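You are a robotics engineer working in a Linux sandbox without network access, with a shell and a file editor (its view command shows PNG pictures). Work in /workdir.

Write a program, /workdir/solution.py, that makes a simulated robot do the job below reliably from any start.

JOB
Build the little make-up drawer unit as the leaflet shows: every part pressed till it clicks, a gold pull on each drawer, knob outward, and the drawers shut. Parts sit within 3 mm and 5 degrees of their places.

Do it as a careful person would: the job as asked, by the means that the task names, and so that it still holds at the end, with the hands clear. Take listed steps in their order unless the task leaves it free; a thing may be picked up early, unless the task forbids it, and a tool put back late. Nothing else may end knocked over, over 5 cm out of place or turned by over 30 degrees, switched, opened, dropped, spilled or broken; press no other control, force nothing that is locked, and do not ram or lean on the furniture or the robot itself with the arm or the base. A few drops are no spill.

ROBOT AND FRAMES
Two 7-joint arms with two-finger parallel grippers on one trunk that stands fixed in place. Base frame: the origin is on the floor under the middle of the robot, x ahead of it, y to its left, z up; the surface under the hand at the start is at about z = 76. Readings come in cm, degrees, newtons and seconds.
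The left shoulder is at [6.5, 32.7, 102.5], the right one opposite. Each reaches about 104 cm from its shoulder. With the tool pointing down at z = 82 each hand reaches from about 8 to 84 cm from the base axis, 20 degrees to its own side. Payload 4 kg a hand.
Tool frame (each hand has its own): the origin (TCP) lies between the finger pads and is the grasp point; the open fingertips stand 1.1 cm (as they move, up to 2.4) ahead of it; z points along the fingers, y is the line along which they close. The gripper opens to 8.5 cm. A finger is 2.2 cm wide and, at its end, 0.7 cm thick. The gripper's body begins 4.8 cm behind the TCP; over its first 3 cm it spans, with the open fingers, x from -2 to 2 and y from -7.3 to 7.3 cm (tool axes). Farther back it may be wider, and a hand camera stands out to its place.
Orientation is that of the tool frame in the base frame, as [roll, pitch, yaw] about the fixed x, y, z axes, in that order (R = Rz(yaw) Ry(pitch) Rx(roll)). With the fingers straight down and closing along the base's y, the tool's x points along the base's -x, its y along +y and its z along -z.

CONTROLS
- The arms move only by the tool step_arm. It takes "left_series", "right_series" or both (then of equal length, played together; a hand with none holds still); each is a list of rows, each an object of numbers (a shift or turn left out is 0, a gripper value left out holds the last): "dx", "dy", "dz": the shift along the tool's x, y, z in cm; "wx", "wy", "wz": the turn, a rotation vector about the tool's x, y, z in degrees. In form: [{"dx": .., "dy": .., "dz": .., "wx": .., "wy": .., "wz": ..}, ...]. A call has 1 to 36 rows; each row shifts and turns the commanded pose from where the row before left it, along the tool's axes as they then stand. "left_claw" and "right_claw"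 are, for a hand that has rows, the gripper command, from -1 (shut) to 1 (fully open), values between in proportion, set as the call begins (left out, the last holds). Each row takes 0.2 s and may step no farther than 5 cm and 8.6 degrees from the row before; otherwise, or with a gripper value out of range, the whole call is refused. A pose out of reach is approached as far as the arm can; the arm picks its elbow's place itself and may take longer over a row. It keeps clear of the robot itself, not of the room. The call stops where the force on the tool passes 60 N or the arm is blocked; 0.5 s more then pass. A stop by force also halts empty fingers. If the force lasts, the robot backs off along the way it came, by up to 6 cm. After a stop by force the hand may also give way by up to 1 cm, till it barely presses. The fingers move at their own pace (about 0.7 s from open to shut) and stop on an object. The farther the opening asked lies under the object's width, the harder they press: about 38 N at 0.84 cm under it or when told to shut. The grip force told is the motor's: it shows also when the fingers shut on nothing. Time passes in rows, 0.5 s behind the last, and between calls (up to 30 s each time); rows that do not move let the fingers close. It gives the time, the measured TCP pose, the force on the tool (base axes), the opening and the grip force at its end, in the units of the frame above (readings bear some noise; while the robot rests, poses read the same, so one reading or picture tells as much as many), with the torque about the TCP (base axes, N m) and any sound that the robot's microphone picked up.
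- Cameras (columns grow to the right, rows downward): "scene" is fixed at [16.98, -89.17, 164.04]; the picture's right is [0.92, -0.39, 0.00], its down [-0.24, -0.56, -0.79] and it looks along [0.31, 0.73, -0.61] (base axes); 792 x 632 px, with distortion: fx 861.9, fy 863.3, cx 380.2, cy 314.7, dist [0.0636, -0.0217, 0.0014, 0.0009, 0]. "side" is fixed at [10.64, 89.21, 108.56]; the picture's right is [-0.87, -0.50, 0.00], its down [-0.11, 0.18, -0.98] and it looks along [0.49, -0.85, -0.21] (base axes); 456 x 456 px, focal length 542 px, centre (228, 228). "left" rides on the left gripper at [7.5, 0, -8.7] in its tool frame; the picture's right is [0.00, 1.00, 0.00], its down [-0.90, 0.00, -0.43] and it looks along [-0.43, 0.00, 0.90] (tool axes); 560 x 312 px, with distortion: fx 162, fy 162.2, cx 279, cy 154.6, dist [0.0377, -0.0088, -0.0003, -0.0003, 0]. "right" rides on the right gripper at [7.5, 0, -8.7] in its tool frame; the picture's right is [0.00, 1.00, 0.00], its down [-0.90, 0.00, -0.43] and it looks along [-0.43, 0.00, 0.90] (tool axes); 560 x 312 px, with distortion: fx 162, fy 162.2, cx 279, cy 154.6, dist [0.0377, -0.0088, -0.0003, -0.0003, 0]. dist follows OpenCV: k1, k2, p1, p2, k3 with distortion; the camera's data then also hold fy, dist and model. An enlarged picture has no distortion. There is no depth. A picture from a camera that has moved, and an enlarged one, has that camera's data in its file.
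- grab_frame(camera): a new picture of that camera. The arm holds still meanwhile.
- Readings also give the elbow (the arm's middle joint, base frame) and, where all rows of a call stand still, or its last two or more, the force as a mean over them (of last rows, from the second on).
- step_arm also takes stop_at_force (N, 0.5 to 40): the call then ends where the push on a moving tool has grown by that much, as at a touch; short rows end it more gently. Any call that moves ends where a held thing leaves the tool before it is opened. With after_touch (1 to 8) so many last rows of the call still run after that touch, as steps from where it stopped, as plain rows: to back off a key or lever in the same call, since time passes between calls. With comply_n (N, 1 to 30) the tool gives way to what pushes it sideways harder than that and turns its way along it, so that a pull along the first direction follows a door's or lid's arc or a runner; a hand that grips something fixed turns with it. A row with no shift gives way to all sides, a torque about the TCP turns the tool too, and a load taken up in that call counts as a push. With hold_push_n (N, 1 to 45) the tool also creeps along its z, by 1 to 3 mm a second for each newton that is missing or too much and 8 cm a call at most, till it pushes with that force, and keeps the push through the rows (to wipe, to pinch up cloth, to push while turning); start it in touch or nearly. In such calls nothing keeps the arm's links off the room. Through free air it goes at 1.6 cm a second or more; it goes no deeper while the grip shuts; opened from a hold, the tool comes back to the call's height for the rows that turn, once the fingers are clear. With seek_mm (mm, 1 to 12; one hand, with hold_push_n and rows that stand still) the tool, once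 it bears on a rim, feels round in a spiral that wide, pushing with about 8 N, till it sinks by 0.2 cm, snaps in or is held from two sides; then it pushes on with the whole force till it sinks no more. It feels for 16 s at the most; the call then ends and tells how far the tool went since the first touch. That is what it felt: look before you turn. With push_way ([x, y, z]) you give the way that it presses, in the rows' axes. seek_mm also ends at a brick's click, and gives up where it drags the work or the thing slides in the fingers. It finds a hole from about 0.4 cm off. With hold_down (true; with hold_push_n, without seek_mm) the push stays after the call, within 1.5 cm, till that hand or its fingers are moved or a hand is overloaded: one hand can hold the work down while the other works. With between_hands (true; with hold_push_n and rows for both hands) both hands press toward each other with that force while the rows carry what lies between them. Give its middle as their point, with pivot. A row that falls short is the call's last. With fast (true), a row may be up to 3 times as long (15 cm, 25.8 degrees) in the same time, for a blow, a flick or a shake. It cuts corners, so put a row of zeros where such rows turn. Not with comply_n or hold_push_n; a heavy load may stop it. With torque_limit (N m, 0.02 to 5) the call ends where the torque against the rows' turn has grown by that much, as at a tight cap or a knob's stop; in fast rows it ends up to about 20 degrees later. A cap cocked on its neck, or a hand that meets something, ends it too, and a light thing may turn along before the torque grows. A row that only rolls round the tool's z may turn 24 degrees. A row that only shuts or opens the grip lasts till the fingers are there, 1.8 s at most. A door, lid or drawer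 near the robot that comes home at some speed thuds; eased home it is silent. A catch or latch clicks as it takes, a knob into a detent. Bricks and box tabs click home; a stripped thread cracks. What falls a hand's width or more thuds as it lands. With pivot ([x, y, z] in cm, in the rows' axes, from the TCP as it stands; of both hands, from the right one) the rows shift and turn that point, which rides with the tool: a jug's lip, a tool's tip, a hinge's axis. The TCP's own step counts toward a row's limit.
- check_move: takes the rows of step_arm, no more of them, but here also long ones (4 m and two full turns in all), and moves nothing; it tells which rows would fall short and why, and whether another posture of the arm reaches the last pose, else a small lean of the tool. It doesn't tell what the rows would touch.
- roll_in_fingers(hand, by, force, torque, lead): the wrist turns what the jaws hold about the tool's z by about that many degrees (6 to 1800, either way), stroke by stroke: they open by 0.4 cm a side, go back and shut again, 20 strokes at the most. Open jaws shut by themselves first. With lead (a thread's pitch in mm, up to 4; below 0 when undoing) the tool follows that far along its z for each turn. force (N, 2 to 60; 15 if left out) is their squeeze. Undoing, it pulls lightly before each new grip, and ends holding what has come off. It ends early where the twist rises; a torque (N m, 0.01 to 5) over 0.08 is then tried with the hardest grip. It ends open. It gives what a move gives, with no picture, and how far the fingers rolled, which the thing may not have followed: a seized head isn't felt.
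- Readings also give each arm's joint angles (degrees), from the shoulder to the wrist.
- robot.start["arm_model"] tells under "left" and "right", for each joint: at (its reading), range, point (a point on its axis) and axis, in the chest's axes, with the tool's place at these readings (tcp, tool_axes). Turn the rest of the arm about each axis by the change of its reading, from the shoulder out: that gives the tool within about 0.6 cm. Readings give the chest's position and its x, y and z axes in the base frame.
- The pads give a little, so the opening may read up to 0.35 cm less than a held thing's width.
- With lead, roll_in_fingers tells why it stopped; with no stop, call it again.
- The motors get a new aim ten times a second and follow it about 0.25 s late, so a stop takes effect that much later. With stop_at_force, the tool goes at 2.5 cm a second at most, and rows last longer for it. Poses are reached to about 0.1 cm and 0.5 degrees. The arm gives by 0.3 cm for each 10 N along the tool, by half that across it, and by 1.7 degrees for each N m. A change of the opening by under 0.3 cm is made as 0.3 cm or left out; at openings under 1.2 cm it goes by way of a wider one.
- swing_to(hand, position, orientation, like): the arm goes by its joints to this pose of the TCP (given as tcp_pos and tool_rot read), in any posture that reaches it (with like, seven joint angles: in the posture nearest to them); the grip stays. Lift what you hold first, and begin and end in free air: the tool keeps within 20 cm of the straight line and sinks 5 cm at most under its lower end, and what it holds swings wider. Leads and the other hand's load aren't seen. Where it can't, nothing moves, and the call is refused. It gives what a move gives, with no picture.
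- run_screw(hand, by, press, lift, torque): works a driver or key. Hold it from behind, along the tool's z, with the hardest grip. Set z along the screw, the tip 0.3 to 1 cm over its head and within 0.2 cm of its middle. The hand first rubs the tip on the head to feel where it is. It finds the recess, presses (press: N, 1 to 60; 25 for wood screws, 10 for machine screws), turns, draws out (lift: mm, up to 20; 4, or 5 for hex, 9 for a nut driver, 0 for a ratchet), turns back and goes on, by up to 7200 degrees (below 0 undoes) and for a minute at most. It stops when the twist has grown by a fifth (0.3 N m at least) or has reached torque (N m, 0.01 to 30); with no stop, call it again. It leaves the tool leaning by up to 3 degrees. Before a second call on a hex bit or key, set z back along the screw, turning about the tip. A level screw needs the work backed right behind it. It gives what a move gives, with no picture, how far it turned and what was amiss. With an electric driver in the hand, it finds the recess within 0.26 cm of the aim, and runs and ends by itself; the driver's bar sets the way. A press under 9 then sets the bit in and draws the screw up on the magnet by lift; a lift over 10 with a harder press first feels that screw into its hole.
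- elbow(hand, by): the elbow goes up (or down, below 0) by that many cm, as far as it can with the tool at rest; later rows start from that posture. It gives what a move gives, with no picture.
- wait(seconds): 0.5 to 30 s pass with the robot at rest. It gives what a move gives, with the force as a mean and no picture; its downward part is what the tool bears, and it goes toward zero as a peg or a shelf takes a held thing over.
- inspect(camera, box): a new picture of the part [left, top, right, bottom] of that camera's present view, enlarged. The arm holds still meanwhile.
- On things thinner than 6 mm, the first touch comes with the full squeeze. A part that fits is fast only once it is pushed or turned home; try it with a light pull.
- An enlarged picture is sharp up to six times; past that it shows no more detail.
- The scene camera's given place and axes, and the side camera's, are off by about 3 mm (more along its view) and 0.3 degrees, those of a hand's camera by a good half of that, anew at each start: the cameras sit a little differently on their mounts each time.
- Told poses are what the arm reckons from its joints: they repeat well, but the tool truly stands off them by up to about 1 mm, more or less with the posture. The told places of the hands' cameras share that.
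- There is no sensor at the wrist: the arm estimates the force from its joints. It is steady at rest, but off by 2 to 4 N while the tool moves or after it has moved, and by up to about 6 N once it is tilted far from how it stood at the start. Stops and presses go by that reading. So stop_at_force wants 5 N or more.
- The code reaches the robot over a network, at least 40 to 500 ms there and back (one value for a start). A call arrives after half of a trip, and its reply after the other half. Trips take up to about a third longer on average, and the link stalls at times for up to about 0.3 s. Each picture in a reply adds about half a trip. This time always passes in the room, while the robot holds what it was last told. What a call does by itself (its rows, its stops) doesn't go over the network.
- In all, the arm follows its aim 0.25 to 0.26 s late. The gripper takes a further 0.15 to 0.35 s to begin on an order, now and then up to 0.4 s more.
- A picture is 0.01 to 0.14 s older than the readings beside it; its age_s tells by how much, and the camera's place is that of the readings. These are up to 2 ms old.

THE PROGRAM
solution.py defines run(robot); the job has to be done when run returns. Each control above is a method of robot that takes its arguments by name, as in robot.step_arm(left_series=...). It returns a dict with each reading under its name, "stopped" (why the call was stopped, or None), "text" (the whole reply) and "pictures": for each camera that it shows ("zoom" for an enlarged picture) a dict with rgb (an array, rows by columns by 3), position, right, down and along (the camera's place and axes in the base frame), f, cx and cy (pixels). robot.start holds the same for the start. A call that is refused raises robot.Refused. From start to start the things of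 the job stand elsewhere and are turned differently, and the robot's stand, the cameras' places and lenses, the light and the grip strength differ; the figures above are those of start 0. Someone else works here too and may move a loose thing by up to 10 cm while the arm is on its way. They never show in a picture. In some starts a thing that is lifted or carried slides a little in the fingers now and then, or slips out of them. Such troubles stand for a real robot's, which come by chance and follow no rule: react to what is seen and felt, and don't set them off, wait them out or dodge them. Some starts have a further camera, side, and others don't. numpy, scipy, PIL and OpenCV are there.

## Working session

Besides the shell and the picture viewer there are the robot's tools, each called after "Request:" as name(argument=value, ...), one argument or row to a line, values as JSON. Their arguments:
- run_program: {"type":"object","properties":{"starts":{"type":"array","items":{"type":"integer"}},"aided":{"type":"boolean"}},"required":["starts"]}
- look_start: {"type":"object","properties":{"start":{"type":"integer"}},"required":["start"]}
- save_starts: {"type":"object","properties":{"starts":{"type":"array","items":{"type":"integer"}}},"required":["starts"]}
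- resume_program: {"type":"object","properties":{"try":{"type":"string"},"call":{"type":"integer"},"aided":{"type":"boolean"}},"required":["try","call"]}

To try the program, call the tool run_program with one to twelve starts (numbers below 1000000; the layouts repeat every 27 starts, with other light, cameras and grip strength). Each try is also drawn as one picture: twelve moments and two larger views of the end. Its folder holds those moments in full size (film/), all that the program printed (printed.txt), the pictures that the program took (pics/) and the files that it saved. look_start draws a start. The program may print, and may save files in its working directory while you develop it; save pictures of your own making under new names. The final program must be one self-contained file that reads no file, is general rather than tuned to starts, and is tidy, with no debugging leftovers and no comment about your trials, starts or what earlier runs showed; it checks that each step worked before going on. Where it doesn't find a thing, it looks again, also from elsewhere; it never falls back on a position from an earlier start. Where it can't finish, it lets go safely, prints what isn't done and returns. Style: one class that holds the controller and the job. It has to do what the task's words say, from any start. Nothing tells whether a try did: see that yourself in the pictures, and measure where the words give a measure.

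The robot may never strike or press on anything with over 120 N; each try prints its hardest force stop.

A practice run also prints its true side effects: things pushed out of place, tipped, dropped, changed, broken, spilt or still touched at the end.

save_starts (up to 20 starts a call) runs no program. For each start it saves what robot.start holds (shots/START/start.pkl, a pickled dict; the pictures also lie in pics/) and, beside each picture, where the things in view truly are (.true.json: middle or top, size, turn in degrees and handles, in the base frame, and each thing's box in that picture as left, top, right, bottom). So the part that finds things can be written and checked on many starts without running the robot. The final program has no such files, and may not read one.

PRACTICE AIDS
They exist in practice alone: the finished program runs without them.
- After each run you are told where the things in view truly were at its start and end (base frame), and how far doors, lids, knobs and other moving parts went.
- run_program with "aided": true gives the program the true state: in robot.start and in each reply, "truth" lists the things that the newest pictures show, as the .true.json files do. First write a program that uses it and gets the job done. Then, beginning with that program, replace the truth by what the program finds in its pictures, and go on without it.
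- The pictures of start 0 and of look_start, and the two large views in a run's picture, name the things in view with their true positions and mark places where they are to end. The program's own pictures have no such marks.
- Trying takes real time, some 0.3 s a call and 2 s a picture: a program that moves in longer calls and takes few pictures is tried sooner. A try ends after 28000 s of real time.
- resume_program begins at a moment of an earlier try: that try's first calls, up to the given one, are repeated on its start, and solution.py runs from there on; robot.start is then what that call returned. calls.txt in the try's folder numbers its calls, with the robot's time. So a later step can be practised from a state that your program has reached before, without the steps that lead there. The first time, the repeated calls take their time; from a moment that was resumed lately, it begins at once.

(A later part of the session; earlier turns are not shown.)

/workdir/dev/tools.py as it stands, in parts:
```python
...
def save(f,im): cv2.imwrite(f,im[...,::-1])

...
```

View /workdir/runs/043_start206/film.png

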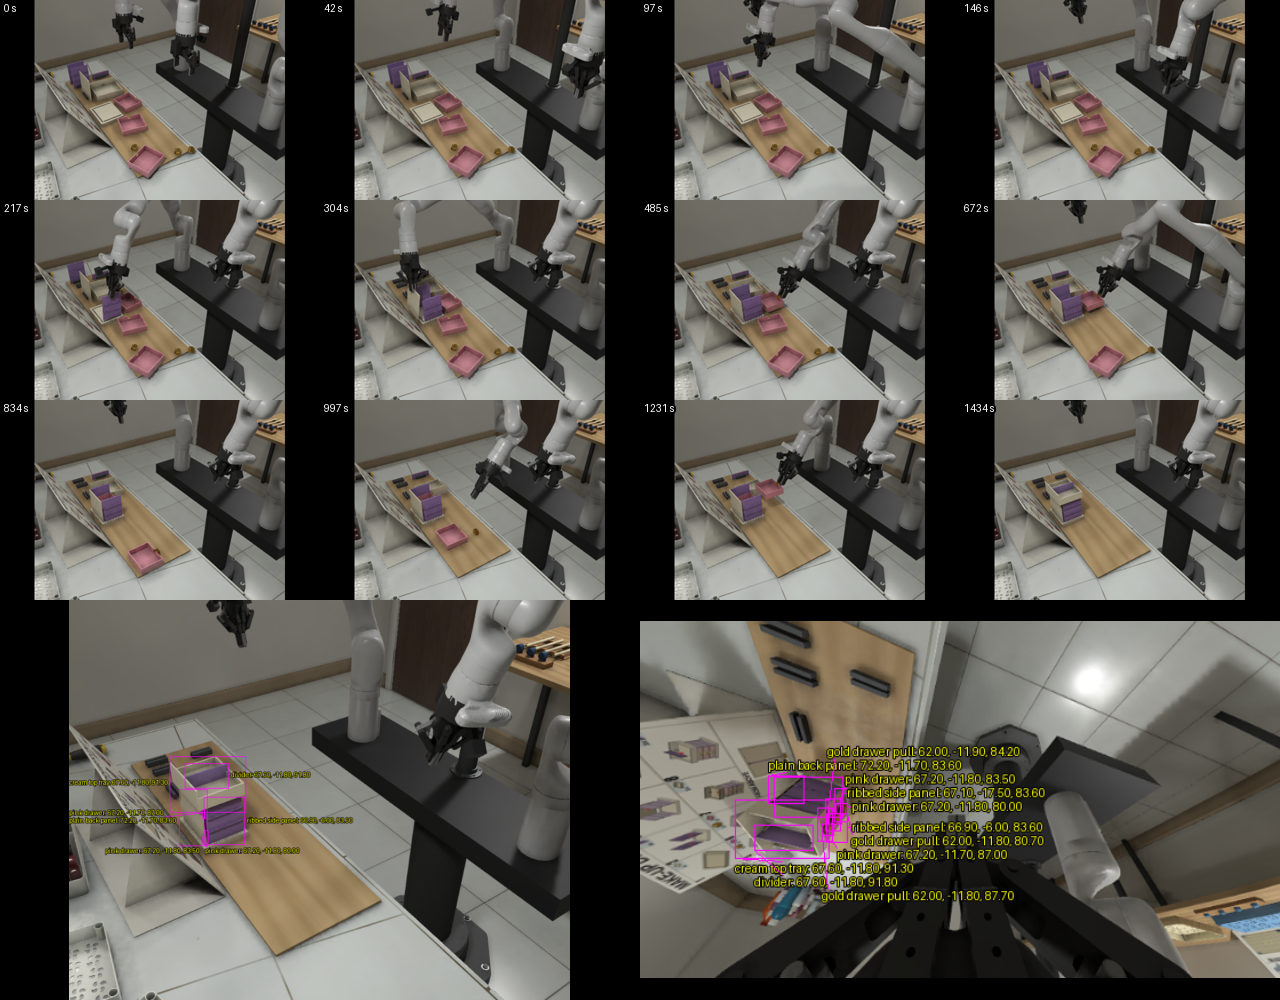

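View /workdir/runs/043_start207/film.png

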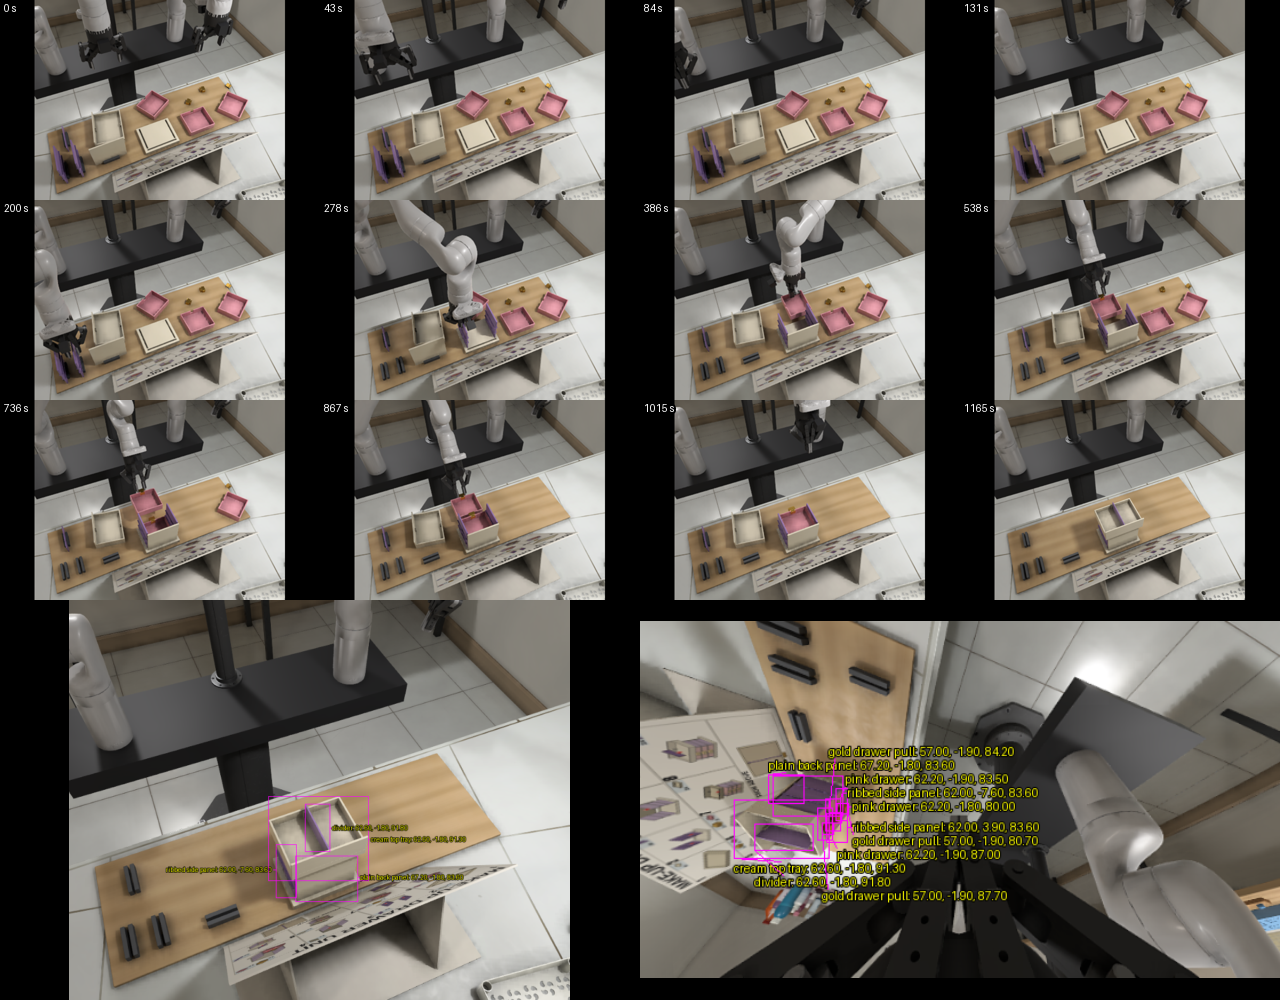

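Request:
run_program(
  starts=[208,209,210,211,212,213,214,215,216,217,218,219],
)

```text
start 208: the program ran to its end; ended at 1063 s after 649 calls; force stops 0; side effects: none; picture: runs/044_start208/film.png
truly, at the start (base frame, cm): pink drawer middle [55.1, 10.5, 78.4], turned -90.0 degrees; pink drawer middle [67.9, 10.5, 78.4], turned -90.0 degrees; pink drawer middle [66.3, 30.5, 78.4], turned -156.0 degrees; ribbed side panel middle [67.7, -37.4, 83.0], turned -90.0 degrees; ribbed side panel middle [67.7, -42.9, 83.0], turned -90.0 degrees; plain back panel middle [69.3, -26.5, 83.0], turned -90.0 degrees; cream top tray middle [56.1, -26.5, 79.5], turned -90.0 degrees; divider middle [55.3, -40.5, 78.6], turned -90.0 degrees; gold drawer pull middle [51.4, 18.7, 77.7], turned -92.0 degrees; gold drawer pull middle [57.0, -3.5, 77.7], turned -161.0 degrees; gold drawer pull middle [52.8, -11.9, 77.7], turned 4.0 degrees; drawer kit board middle [61.5, -7.0, 77.2], turned -90.0 degrees; cream plinth middle [67.6, -7.0, 77.7], turned -90.0 degrees
truly, at the end (base frame, cm): pink drawer middle [67.7, -6.7, 83.5], turned -90.0 degrees; pink drawer middle [67.7, -6.8, 80.0], turned -90.0 degrees; pink drawer middle [67.7, -6.7, 87.0], turned -90.0 degrees; ribbed side panel middle [67.6, -1.0, 83.6], turned -90.0 degrees; ribbed side panel middle [67.5, -12.5, 83.6], turned -90.0 degrees; plain back panel middle [72.7, -6.8, 83.6], turned -90.0 degrees; cream top tray middle [68.1, -6.8, 91.3], turned -90.0 degrees; divider middle [68.1, -6.8, 91.8], turned -90.0 degrees; gold drawer pull middle [62.5, -6.6, 84.2], turned -90.0 degrees; gold drawer pull middle [62.5, -6.8, 80.7], turned -90.0 degrees; gold drawer pull middle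 [62.6, -6.7, 87.7], turned -91.0 degrees

start 209: the program ran to its end; ended at 869 s after 595 calls; force stops 0; side effects: none; picture: runs/044_start209/film.png
truly, at the start (base frame, cm): pink drawer middle [58.5, 10.6, 78.4], turned -15.0 degrees; pink drawer middle [72.9, 15.5, 78.4], turned -90.0 degrees; pink drawer middle [72.9, 30.0, 78.4], turned -90.0 degrees; ribbed side panel middle [72.7, -32.4, 83.0], turned -90.0 degrees; ribbed side panel middle [72.7, -37.9, 83.0], turned -90.0 degrees; plain back panel middle [74.3, -21.5, 83.0], turned -90.0 degrees; cream top tray middle [61.1, -21.5, 79.5], turned -90.0 degrees; divider middle [60.3, -35.5, 78.6], turned -90.0 degrees; gold drawer pull middle [54.5, 32.0, 77.7], turned 49.0 degrees; gold drawer pull middle [65.2, 35.2, 77.7], turned -52.0 degrees; gold drawer pull middle [61.6, 25.2, 77.7], turned -114.0 degrees; drawer kit board middle [66.5, -2.0, 77.2], turned -90.0 degrees; cream plinth middle [72.6, -2.0, 77.7], turned -90.0 degrees
truly, at the end (base frame, cm): pink drawer middle [72.2, -1.6, 80.0], turned -90.0 degrees; pink drawer middle [72.2, -1.5, 83.5], turned -90.0 degrees; pink drawer middle [72.2, -1.5, 87.0], turned -90.0 degrees; ribbed side panel middle [72.0, 4.3, 83.6], turned -90.0 degrees; ribbed side panel middle [72.0, -7.2, 83.6], turned -90.0 degrees; plain back panel middle [77.1, -1.5, 83.6], turned -90.0 degrees; cream top tray middle [72.6, -1.5, 91.3], turned -90.0 degrees; divider middle [72.6, -1.5, 91.8], turned -90.0 degrees; gold drawer pull middle [67.0, -1.5, 84.2], turned -90.0 degrees; gold drawer pull middle [67.0, -1.6, 87.7], turned -90.0 degrees; gold drawer pull middle [67.0, -1.6, 80.7], turned -90.0 degrees

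start 210: the program ran to its end; ended at 734 s after 574 calls; force stops 0; side effects: none; picture: runs/044_start210/film.png
truly, at the start (base frame, cm): pink drawer middle [57.1, 21.9, 78.4], turned -83.0 degrees; pink drawer middle [72.9, 20.5, 78.4], turned -90.0 degrees; pink drawer middle [70.5, 35.7, 78.4], turned 86.0 degrees; ribbed side panel middle [72.7, -27.4, 83.0], turned -90.0 degrees; ribbed side panel middle [72.7, -32.9, 83.0], turned -90.0 degrees; plain back panel middle [74.3, -16.5, 83.0], turned -90.0 degrees; cream top tray middle [61.1, -16.5, 79.5], turned -90.0 degrees; divider middle [60.3, -30.5, 78.6], turned -90.0 degrees; gold drawer pull middle [56.7, 39.2, 77.7], turned -157.0 degrees; gold drawer pull middle [62.0, 40.7, 77.7], turned -85.0 degrees; gold drawer pull middle [57.6, 5.6, 77.7], turned 56.0 degrees; drawer kit board middle [66.5, 3.0, 77.2], turned -90.0 degrees; cream plinth middle [72.6, 3.0, 77.7], turned -90.0 degrees
truly, at the end (base frame, cm): pink drawer middle [72.2, 3.3, 83.5], turned -89.0 degrees; pink drawer middle [72.2, 3.3, 80.0], turned -89.0 degrees; pink drawer middle [72.2, 3.3, 87.0], turned -89.0 degrees; ribbed side panel middle [71.9, 9.0, 83.6], turned -89.0 degrees; ribbed side panel middle [72.1, -2.5, 83.6], turned -89.0 degrees; plain back panel middle [77.1, 3.3, 83.6], turned -89.0 degrees; cream top tray middle [72.6, 3.3, 91.3], turned -89.0 degrees; divider middle [72.6, 3.3, 91.8], turned -89.0 degrees; gold drawer pull middle [67.0, 3.2, 84.2], turned -89.0 degrees; gold drawer pull middle [67.0, 3.2, 87.7], turned -89.0 degrees; gold drawer pull middle [67.0, 3.3, 80.7], turned -89.0 degrees
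truly, parts that move: compact lid turns from 0 (shut) to 130 (open) degrees: -0 at the start, -0 to -0 on the way, -0 at the end

start 211: the program ran to its end; ended at 1171 s after 797 calls; force stops 0; side effects: none; picture: runs/044_start211/film.png
truly, at the start (base frame, cm): pink drawer middle [60.1, 10.5, 78.4], turned -90.0 degrees; pink drawer middle [72.9, 10.5, 78.4], turned -90.0 degrees; pink drawer middle [71.9, 26.9, 78.4], turned 157.0 degrees; ribbed side panel middle [72.7, -37.4, 83.0], turned -90.0 degrees; ribbed side panel middle [72.7, -42.9, 83.0], turned -90.0 degrees; plain back panel middle [74.3, -26.5, 83.0], turned -90.0 degrees; cream top tray middle [62.2, -25.4, 79.5], turned 67.0 degrees; divider middle [60.3, -40.5, 78.6], turned -90.0 degrees; gold drawer pull middle [61.4, 1.0, 77.7], turned 30.0 degrees; gold drawer pull middle [61.9, 26.5, 77.7], turned 0.0 degrees; gold drawer pull middle [61.7, -7.7, 77.7], turned -44.0 degrees; drawer kit board middle [66.5, -7.0, 77.2], turned -90.0 degrees; cream plinth middle [72.6, -7.0, 77.7], turned -90.0 degrees
truly, at the end (base frame, cm): pink drawer middle [72.3, -6.5, 80.0], turned -88.0 degrees; pink drawer middle [72.3, -6.5, 83.5], turned -88.0 degrees; pink drawer middle [72.3, -6.5, 87.0], turned -88.0 degrees; ribbed side panel middle [71.9, -0.7, 83.6], turned -88.0 degrees; ribbed side panel middle [72.3, -12.2, 83.6], turned -88.0 degrees; plain back panel middle [77.2, -6.3, 83.6], turned -88.0 degrees; cream top tray middle [72.7, -6.4, 91.3], turned -88.0 degrees; divider middle [72.7, -6.4, 91.8], turned -88.0 degrees; gold drawer pull middle [67.1, -6.6, 84.2], turned -88.0 degrees; gold drawer pull middle [67.1, -6.6, 87.7], turned -89.0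 degrees; gold drawer pull middle [67.1, -6.6, 80.7], turned -88.0 degrees

start 212: the program ran to its end; ended at 1004 s after 607 calls; force stops 0; side effects: none; picture: runs/044_start212/film.png
truly, at the start (base frame, cm): pink drawer middle [55.1, 10.5, 78.4], turned -90.0 degrees; pink drawer middle [67.9, 10.5, 78.4], turned -90.0 degrees; pink drawer middle [62.7, 28.9, 78.4], turned 81.0 degrees; ribbed side panel middle [67.7, -37.4, 83.0], turned -90.0 degrees; ribbed side panel middle [67.7, -42.9, 83.0], turned -90.0 degrees; plain back panel middle [69.3, -26.5, 83.0], turned -90.0 degrees; cream top tray middle [57.4, -25.0, 79.5], turned -54.0 degrees; divider middle [55.3, -40.5, 78.6], turned -90.0 degrees; gold drawer pull middle [56.4, 19.4, 77.7], turned 63.0 degrees; gold drawer pull middle [57.4, -8.2, 77.7], turned 32.0 degrees; gold drawer pull middle [50.0, -4.0, 77.7], turned -106.0 degrees; drawer kit board middle [61.5, -7.0, 77.2], turned -90.0 degrees; cream plinth middle [67.6, -7.0, 77.7], turned -90.0 degrees
truly, at the end (base frame, cm): pink drawer middle [67.4, -6.6, 83.5], turned -90.0 degrees; pink drawer middle [67.4, -6.5, 80.0], turned -90.0 degrees; pink drawer middle [67.4, -6.6, 87.0], turned -90.0 degrees; ribbed side panel middle [67.2, -0.8, 83.6], turned -90.0 degrees; ribbed side panel middle [67.2, -12.3, 83.6], turned -90.0 degrees; plain back panel middle [72.4, -6.5, 83.6], turned -90.0 degrees; cream top tray middle [67.8, -6.5, 91.3], turned -90.0 degrees; divider middle [67.8, -6.5, 91.8], turned -90.0 degrees; gold drawer pull middle [62.3, -6.6, 84.2], turned -90.0 degrees; gold drawer pull middle [62.2, -6.5, 80.7], turned -90.0 degrees; gold drawer pull middle [62.3, -6.6, 87.7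], turned -90.0 degrees

start 213: the program ran to its end; ended at 859 s after 619 calls; force stops 0; side effects: none; picture: runs/044_start213/film.png
truly, at the start (base frame, cm): pink drawer middle [47.6, 0.4, 78.4], turned -10.0 degrees; pink drawer middle [61.6, 11.9, 78.4], turned -87.0 degrees; pink drawer middle [63.9, 33.0, 78.4], turned -108.0 degrees; ribbed side panel middle [62.7, -37.4, 83.0], turned -90.0 degrees; ribbed side panel middle [62.7, -42.9, 83.0], turned -90.0 degrees; plain back panel middle [64.3, -26.5, 83.0], turned -90.0 degrees; cream top tray middle [53.9, -21.2, 79.5], turned -2.0 degrees; divider middle [50.3, -40.5, 78.6], turned -90.0 degrees; gold drawer pull middle [45.3, 31.7, 77.7], turned 135.0 degrees; gold drawer pull middle [42.2, 16.7, 77.1], turned -82.0 degrees; gold drawer pull middle [48.1, -11.9, 77.7], turned 30.0 degrees; drawer kit board middle [56.5, -7.0, 77.2], turned -90.0 degrees; cream plinth middle [62.6, -7.0, 77.7], turned -90.0 degrees; drawer kit leaflet middle [79.3, -7.0, 89.3], turned -90.0 degrees
truly, at the end (base frame, cm): pink drawer middle [62.4, -6.9, 80.0], turned -89.0 degrees; pink drawer middle [62.3, -6.8, 83.5], turned -89.0 degrees; pink drawer middle [62.4, -6.9, 87.0], turned -89.0 degrees; ribbed side panel middle [62.0, -1.1, 83.6], turned -89.0 degrees; ribbed side panel middle [62.3, -12.6, 83.6], turned -89.0 degrees; plain back panel middle [67.3, -6.7, 83.6], turned -89.0 degrees; cream top tray middle [62.8, -6.8, 91.3], turned -89.0 degrees; divider middle [62.8, -6.8, 91.8], turned -89.0 degrees; gold drawer pull middle [57.2, -7.0, 80.7], turned -89.0 degrees; gold drawer pull middle [57.2, -7.0, 87.7], turned -89.0 degrees; gold drawer pull middle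 [57.2, -6.9, 84.2], turned -89.0 degrees

start 214: the program ran to its end; ended at 812 s after 576 calls; force stops 0; side effects: none; picture: runs/044_start214/film.png
truly, at the start (base frame, cm): pink drawer middle [52.4, -6.7, 78.4], turned 174.0 degrees; pink drawer middle [67.9, 5.5, 78.4], turned -90.0 degrees; pink drawer middle [69.1, 25.0, 78.4], turned 24.0 degrees; ribbed side panel middle [67.7, -42.4, 83.0], turned -90.0 degrees; ribbed side panel middle [67.7, -47.9, 83.0], turned -90.0 degrees; plain back panel middle [69.3, -31.5, 83.0], turned -90.0 degrees; cream top tray middle [56.1, -31.5, 79.5], turned -90.0 degrees; divider middle [55.3, -45.5, 78.6], turned -90.0 degrees; gold drawer pull middle [54.8, 3.6, 77.7], turned -144.0 degrees; gold drawer pull middle [69.0, 13.7, 77.7], turned 178.0 degrees; gold drawer pull middle [52.8, 25.9, 77.7], turned 175.0 degrees
truly, at the end (base frame, cm): pink drawer middle [67.4, -11.8, 80.0], turned -89.0 degrees; pink drawer middle [67.4, -11.8, 83.5], turned -89.0 degrees; pink drawer middle [67.4, -11.9, 87.0], turned -89.0 degrees; ribbed side panel middle [67.1, -6.1, 83.6], turned -89.0 degrees; ribbed side panel middle [67.3, -17.6, 83.6], turned -89.0 degrees; plain back panel middle [72.3, -11.7, 83.6], turned -89.0 degrees; cream top tray middle [67.8, -11.8, 91.3], turned -89.0 degrees; divider middle [67.8, -11.8, 91.8], turned -89.0 degrees; gold drawer pull middle [62.2, -11.9, 84.2], turned -90.0 degrees; gold drawer pull middle [62.2, -12.0, 87.7], turned -89.0 degrees; gold drawer pull middle [62.2, -11.9, 80.7], turned -89.0 degrees

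start 215: the program ran to its end; ended at 1024 s after 646 calls; force stops 0; side effects: none; picture: runs/044_start215/film.png
truly, at the start (base frame, cm): pink drawer middle [60.1, 15.5, 78.4], turned -90.0 degrees; pink drawer middle [72.9, 15.5, 78.4], turned -90.0 degrees; pink drawer middle [68.4, 31.0, 78.4], turned -72.0 degrees; ribbed side panel middle [72.7, -32.4, 83.0], turned -90.0 degrees; ribbed side panel middle [72.7, -37.9, 83.0], turned -90.0 degrees; plain back panel middle [74.3, -21.5, 83.0], turned -90.0 degrees; cream top tray middle [61.9, -17.4, 79.5], turned -170.0 degrees; divider middle [60.3, -35.5, 78.6], turned -90.0 degrees; gold drawer pull middle [63.3, 5.1, 77.7], turned 130.0 degrees; gold drawer pull middle [55.5, 7.2, 77.7], turned -71.0 degrees; gold drawer pull middle [52.9, 36.3, 77.2], turned -87.0 degrees; drawer kit board middle [66.5, -2.0, 77.2], turned -90.0 degrees
truly, at the end (base frame, cm): pink drawer middle [72.4, -1.6, 87.0], turned -89.0 degrees; pink drawer middle [72.4, -1.7, 83.5], turned -89.0 degrees; pink drawer middle [72.3, -1.6, 80.0], turned -89.0 degrees; ribbed side panel middle [72.0, 4.1, 83.6], turned -89.0 degrees; ribbed side panel middle [72.3, -7.3, 83.6], turned -89.0 degrees; plain back panel middle [77.3, -1.5, 83.6], turned -89.0 degrees; cream top tray middle [72.8, -1.6, 91.3], turned -89.0 degrees; divider middle [72.8, -1.6, 91.8], turned -89.0 degrees; gold drawer pull middle [67.2, -1.7, 80.7], turned -89.0 degrees; gold drawer pull middle [67.2, -1.8, 84.2], turned -89.0 degrees; gold drawer pull middle [67.2, -1.7, 87.7], turned -89.0 degrees

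start 216: the program ran to its end; ended at 1126 s after 667 calls; force stops 0; side effects: none; picture: runs/044_start216/film.png
truly, at the start (base frame, cm): pink drawer middle [55.1, 25.5, 78.4], turned -90.0 degrees; pink drawer middle [67.9, 25.5, 78.4], turned -90.0 degrees; pink drawer middle [64.8, 41.0, 78.4], turned 31.0 degrees; ribbed side panel middle [67.7, -22.3, 83.0], turned -90.0 degrees; ribbed side panel middle [67.7, -27.8, 83.0], turned -90.0 degrees; plain back panel middle [69.3, -11.5, 83.0], turned -90.0 degrees; cream top tray middle [56.1, -11.5, 79.5], turned -90.0 degrees; divider middle [55.3, -25.5, 78.6], turned -90.0 degrees; gold drawer pull middle [50.3, 40.0, 77.7], turned 37.0 degrees; gold drawer pull middle [58.6, 14.7, 77.7], turned -105.0 degrees; gold drawer pull middle [54.5, 39.0, 77.7], turned 76.0 degrees; drawer kit board middle [61.5, 8.0, 77.2], turned -90.0 degrees; cream plinth middle [67.6, 8.0, 77.7], turned -90.0 degrees
truly, at the end (base frame, cm): pink drawer middle [67.3, 8.2, 83.5], turned -88.0 degrees; pink drawer middle [67.3, 8.1, 80.0], turned -88.0 degrees; pink drawer middle [67.3, 8.1, 87.0], turned -88.0 degrees; ribbed side panel middle [66.9, 13.9, 83.6], turned -88.0 degrees; ribbed side panel middle [67.3, 2.4, 83.6], turned -88.0 degrees; plain back panel middle [72.3, 8.3, 83.6], turned -88.0 degrees; cream top tray middle [67.7, 8.2, 91.3], turned -88.0 degrees; divider middle [67.7, 8.2, 91.8], turned -88.0 degrees; gold drawer pull middle [62.2, 8.0, 87.7], turned -88.0 degrees; gold drawer pull middle [62.2, 8.0, 80.7], turned -88.0 degrees; gold drawer pull middle [62.2, 8.0, 84.2], turned -89.0 degrees

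start 217: the program ran to its end; ended at 1284 s after 763 calls; force stops 0; side effects: none; picture: runs/044_start217/film.png
truly, at the start (base frame, cm): pink drawer middle [53.0, 8.9, 78.4], turned -3.0 degrees; pink drawer middle [67.9, 20.5, 78.4], turned -90.0 degrees; pink drawer middle [69.2, 39.3, 78.4], turned -89.0 degrees; ribbed side panel middle [67.7, -27.4, 83.0], turned -90.0 degrees; ribbed side panel middle [67.7, -32.9, 83.0], turned -90.0 degrees; plain back panel middle [69.3, -16.5, 83.0], turned -90.0 degrees; cream top tray middle [57.1, -15.7, 79.5], turned 74.0 degrees; divider middle [55.3, -30.5, 78.6], turned -90.0 degrees; gold drawer pull middle [58.2, 37.9, 77.7], turned 61.0 degrees; gold drawer pull middle [51.8, 34.5, 77.7], turned -136.0 degrees; gold drawer pull middle [48.2, 19.8, 77.4], turned -127.0 degrees; drawer kit board middle [61.5, 3.0, 77.2], turned -90.0 degrees; cream plinth middle [67.6, 3.0, 77.7], turned -90.0 degrees; drawer kit leaflet middle [84.3, 3.0, 89.3], turned -90.0 degrees
truly, at the end (base frame, cm): pink drawer middle [67.3, 3.3, 80.0], turned -90.0 degrees; pink drawer middle [67.3, 3.2, 83.5], turned -90.0 degrees; pink drawer middle [67.3, 3.3, 87.0], turned -90.0 degrees; ribbed side panel middle [67.1, 9.0, 83.6], turned -90.0 degrees; ribbed side panel middle [67.1, -2.5, 83.6], turned -90.0 degrees; plain back panel middle [72.3, 3.3, 83.6], turned -90.0 degrees; cream top tray middle [67.7, 3.3, 91.3], turned -90.0 degrees; divider middle [67.7, 3.3, 91.8], turned -90.0 degrees; gold drawer pull middle [62.1, 3.3, 87.7], turned -90.0 degrees; gold drawer pull middle [62.1, 3.2, 84.2], turned -90.0 degrees; gold drawer pull middle [62.1, 3.3, 80.7], turned -90.0 degrees

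start 218: the program ran to its end; ended at 1008 s after 659 calls; force stops 0; side effects: none; picture: runs/044_start218/film.png
truly, at the start (base frame, cm): pink drawer middle [60.1, 10.5, 78.4], turned -90.0 degrees; pink drawer middle [72.9, 10.5, 78.4], turned -90.0 degrees; pink drawer middle [69.4, 28.0, 78.4], turned -118.0 degrees; ribbed side panel middle [72.7, -37.4, 83.0], turned -90.0 degrees; ribbed side panel middle [72.7, -42.9, 83.0], turned -90.0 degrees; plain back panel middle [74.3, -26.5, 83.0], turned -90.0 degrees; cream top tray middle [61.1, -26.5, 79.5], turned -90.0 degrees; divider middle [60.3, -40.5, 78.6], turned -90.0 degrees; gold drawer pull middle [55.2, 31.1, 77.7], turned 12.0 degrees; gold drawer pull middle [63.8, -2.2, 77.7], turned 68.0 degrees; gold drawer pull middle [57.3, -1.7, 77.7], turned 136.0 degrees; drawer kit board middle [66.5, -7.0, 77.2], turned -90.0 degrees; cream plinth middle [72.6, -7.0, 77.7], turned -90.0 degrees; drawer kit leaflet middle [89.3, -7.0, 89.3], turned -90.0 degrees
truly, at the end (base frame, cm): pink drawer middle [72.5, -6.8, 83.5], turned -90.0 degrees; pink drawer middle [72.5, -6.7, 80.0], turned -90.0 degrees; pink drawer middle [72.6, -6.8, 87.0], turned -90.0 degrees; ribbed side panel middle [72.3, -1.0, 83.6], turned -90.0 degrees; ribbed side panel middle [72.4, -12.5, 83.6], turned -90.0 degrees; plain back panel middle [77.5, -6.7, 83.6], turned -90.0 degrees; cream top tray middle [73.0, -6.7, 91.3], turned -90.0 degrees; divider middle [73.0, -6.7, 91.8], turned -90.0 degrees; gold drawer pull middle [67.4, -6.8, 87.7], turned -91.0 degrees; gold drawer pull middle [67.4, -6.7, 80.7], turned -91.0 degrees; gold drawer pull middle [67.3, -6.8, 84.2], turned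 -90.0 degrees

start 219: the program ran to its end; ended at 795 s after 595 calls; force stops 0; side effects: none; picture: runs/044_start219/film.png
truly, at the start (base frame, cm): pink drawer middle [59.4, 15.1, 78.4], turned 21.0 degrees; pink drawer middle [72.9, 10.5, 78.4], turned -90.0 degrees; pink drawer middle [73.4, 33.3, 78.4], turned -67.0 degrees; ribbed side panel middle [72.7, -37.3, 83.0], turned -90.0 degrees; ribbed side panel middle [72.7, -42.8, 83.0], turned -90.0 degrees; plain back panel middle [74.3, -26.5, 83.0], turned -90.0 degrees; cream top tray middle [62.8, -25.5, 79.5], turned 163.0 degrees; divider middle [60.3, -40.5, 78.6], turned -90.0 degrees; gold drawer pull middle [62.7, 30.7, 77.7], turned -113.0 degrees; gold drawer pull middle [64.5, 3.2, 77.7], turned 48.0 degrees; gold drawer pull middle [53.4, -2.1, 77.4], turned -131.0 degrees
truly, at the end (base frame, cm): pink drawer middle [72.5, -6.6, 87.0], turned -88.0 degrees; pink drawer middle [72.5, -6.7, 83.5], turned -88.0 degrees; pink drawer middle [72.5, -6.8, 80.0], turned -88.0 degrees; ribbed side panel middle [72.1, -1.0, 83.6], turned -88.0 degrees; ribbed side panel middle [72.5, -12.5, 83.6], turned -88.0 degrees; plain back panel middle [77.4, -6.5, 83.6], turned -88.0 degrees; cream top tray middle [72.9, -6.7, 91.3], turned -88.0 degrees; divider middle [72.9, -6.7, 91.8], turned -88.0 degrees; gold drawer pull middle [67.3, -6.9, 84.2], turned -89.0 degrees; gold drawer pull middle [67.3, -6.8, 87.7], turned -88.0 degrees; gold drawer pull middle [67.3, -6.9, 80.7], turned -88.0 degrees
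```

```bash
cd /workdir; for d in runs/044_start*; do echo "$d: [$(cat $d/printed.txt)]"; done; cmp solution.py dev/final_v5.py && cmp solution.py runs/044_start219/solution.py && echo same; head -20 solution.py; grep -niE "start [0-9]|trial|debug|earlier run|TODO" solution.py
python3 - <<'E'
from PIL import Image
import glob
fs=[sorted(glob.glob(d+'/film/*.png'))[-1] for d in sorted(glob.glob('runs/044_start*'))]
W,H=480,300
im=Image.new('RGB',(W*4,H*3))
for i,f in enumerate(fs): im.paste(Image.open(f).resize((W,H)),((i%4)*W,(i//4)*H))
im.save('dev/ends_044.png')
E
```

```text
runs/044_start208: []
runs/044_start209: []
runs/044_start210: []
runs/044_start211: []
runs/044_start212: []
runs/044_start213: []
runs/044_start214: []
runs/044_start215: []
runs/044_start216: []
runs/044_start217: []
runs/044_start218: []
runs/044_start219: []
same
"""Builds the make-up drawer unit: panels, pulls, drawers, top tray and divider.

Lengths are in cm, angles in degrees, poses are 4 x 4 matrices in the base frame. The frame of a part has
x toward its back, y to its left and z up.
"""
import itertools
from collections import namedtuple
from contextlib import suppress
from functools import partial
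from types import SimpleNamespace as Record

import cv2
import numpy as np
from scipy import ndimage
from scipy.spatial.transform import Rotation


# ---------------------------------------------------------------- poses

def shift(x=0.0, y=0.0, z=0.0):
1116:        def trial(name, start, tries):
1124:        rough = sorted((trial(name, start, 500) for name in unlike for start in starts), key=first_of)
1125:        return max((trial(name, pose, 1500) for *_, name, pose in rough[-6:]), key=first_of)
```

View /workdir/dev/ends_044.png

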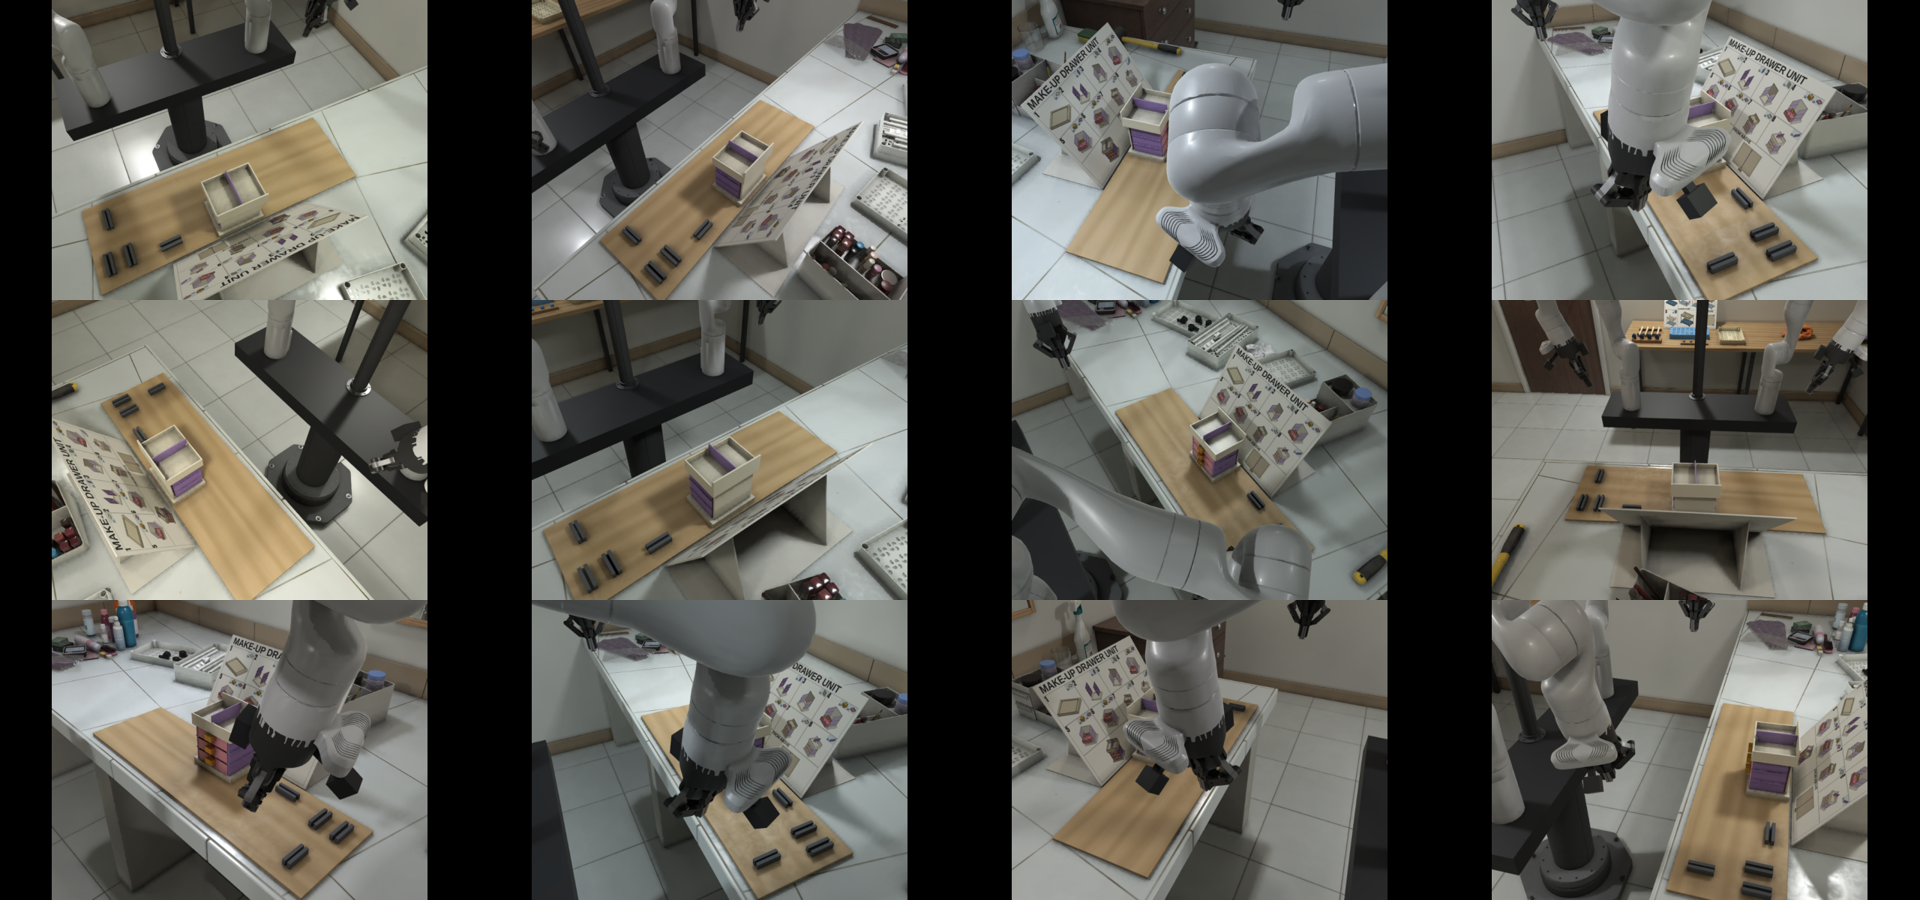

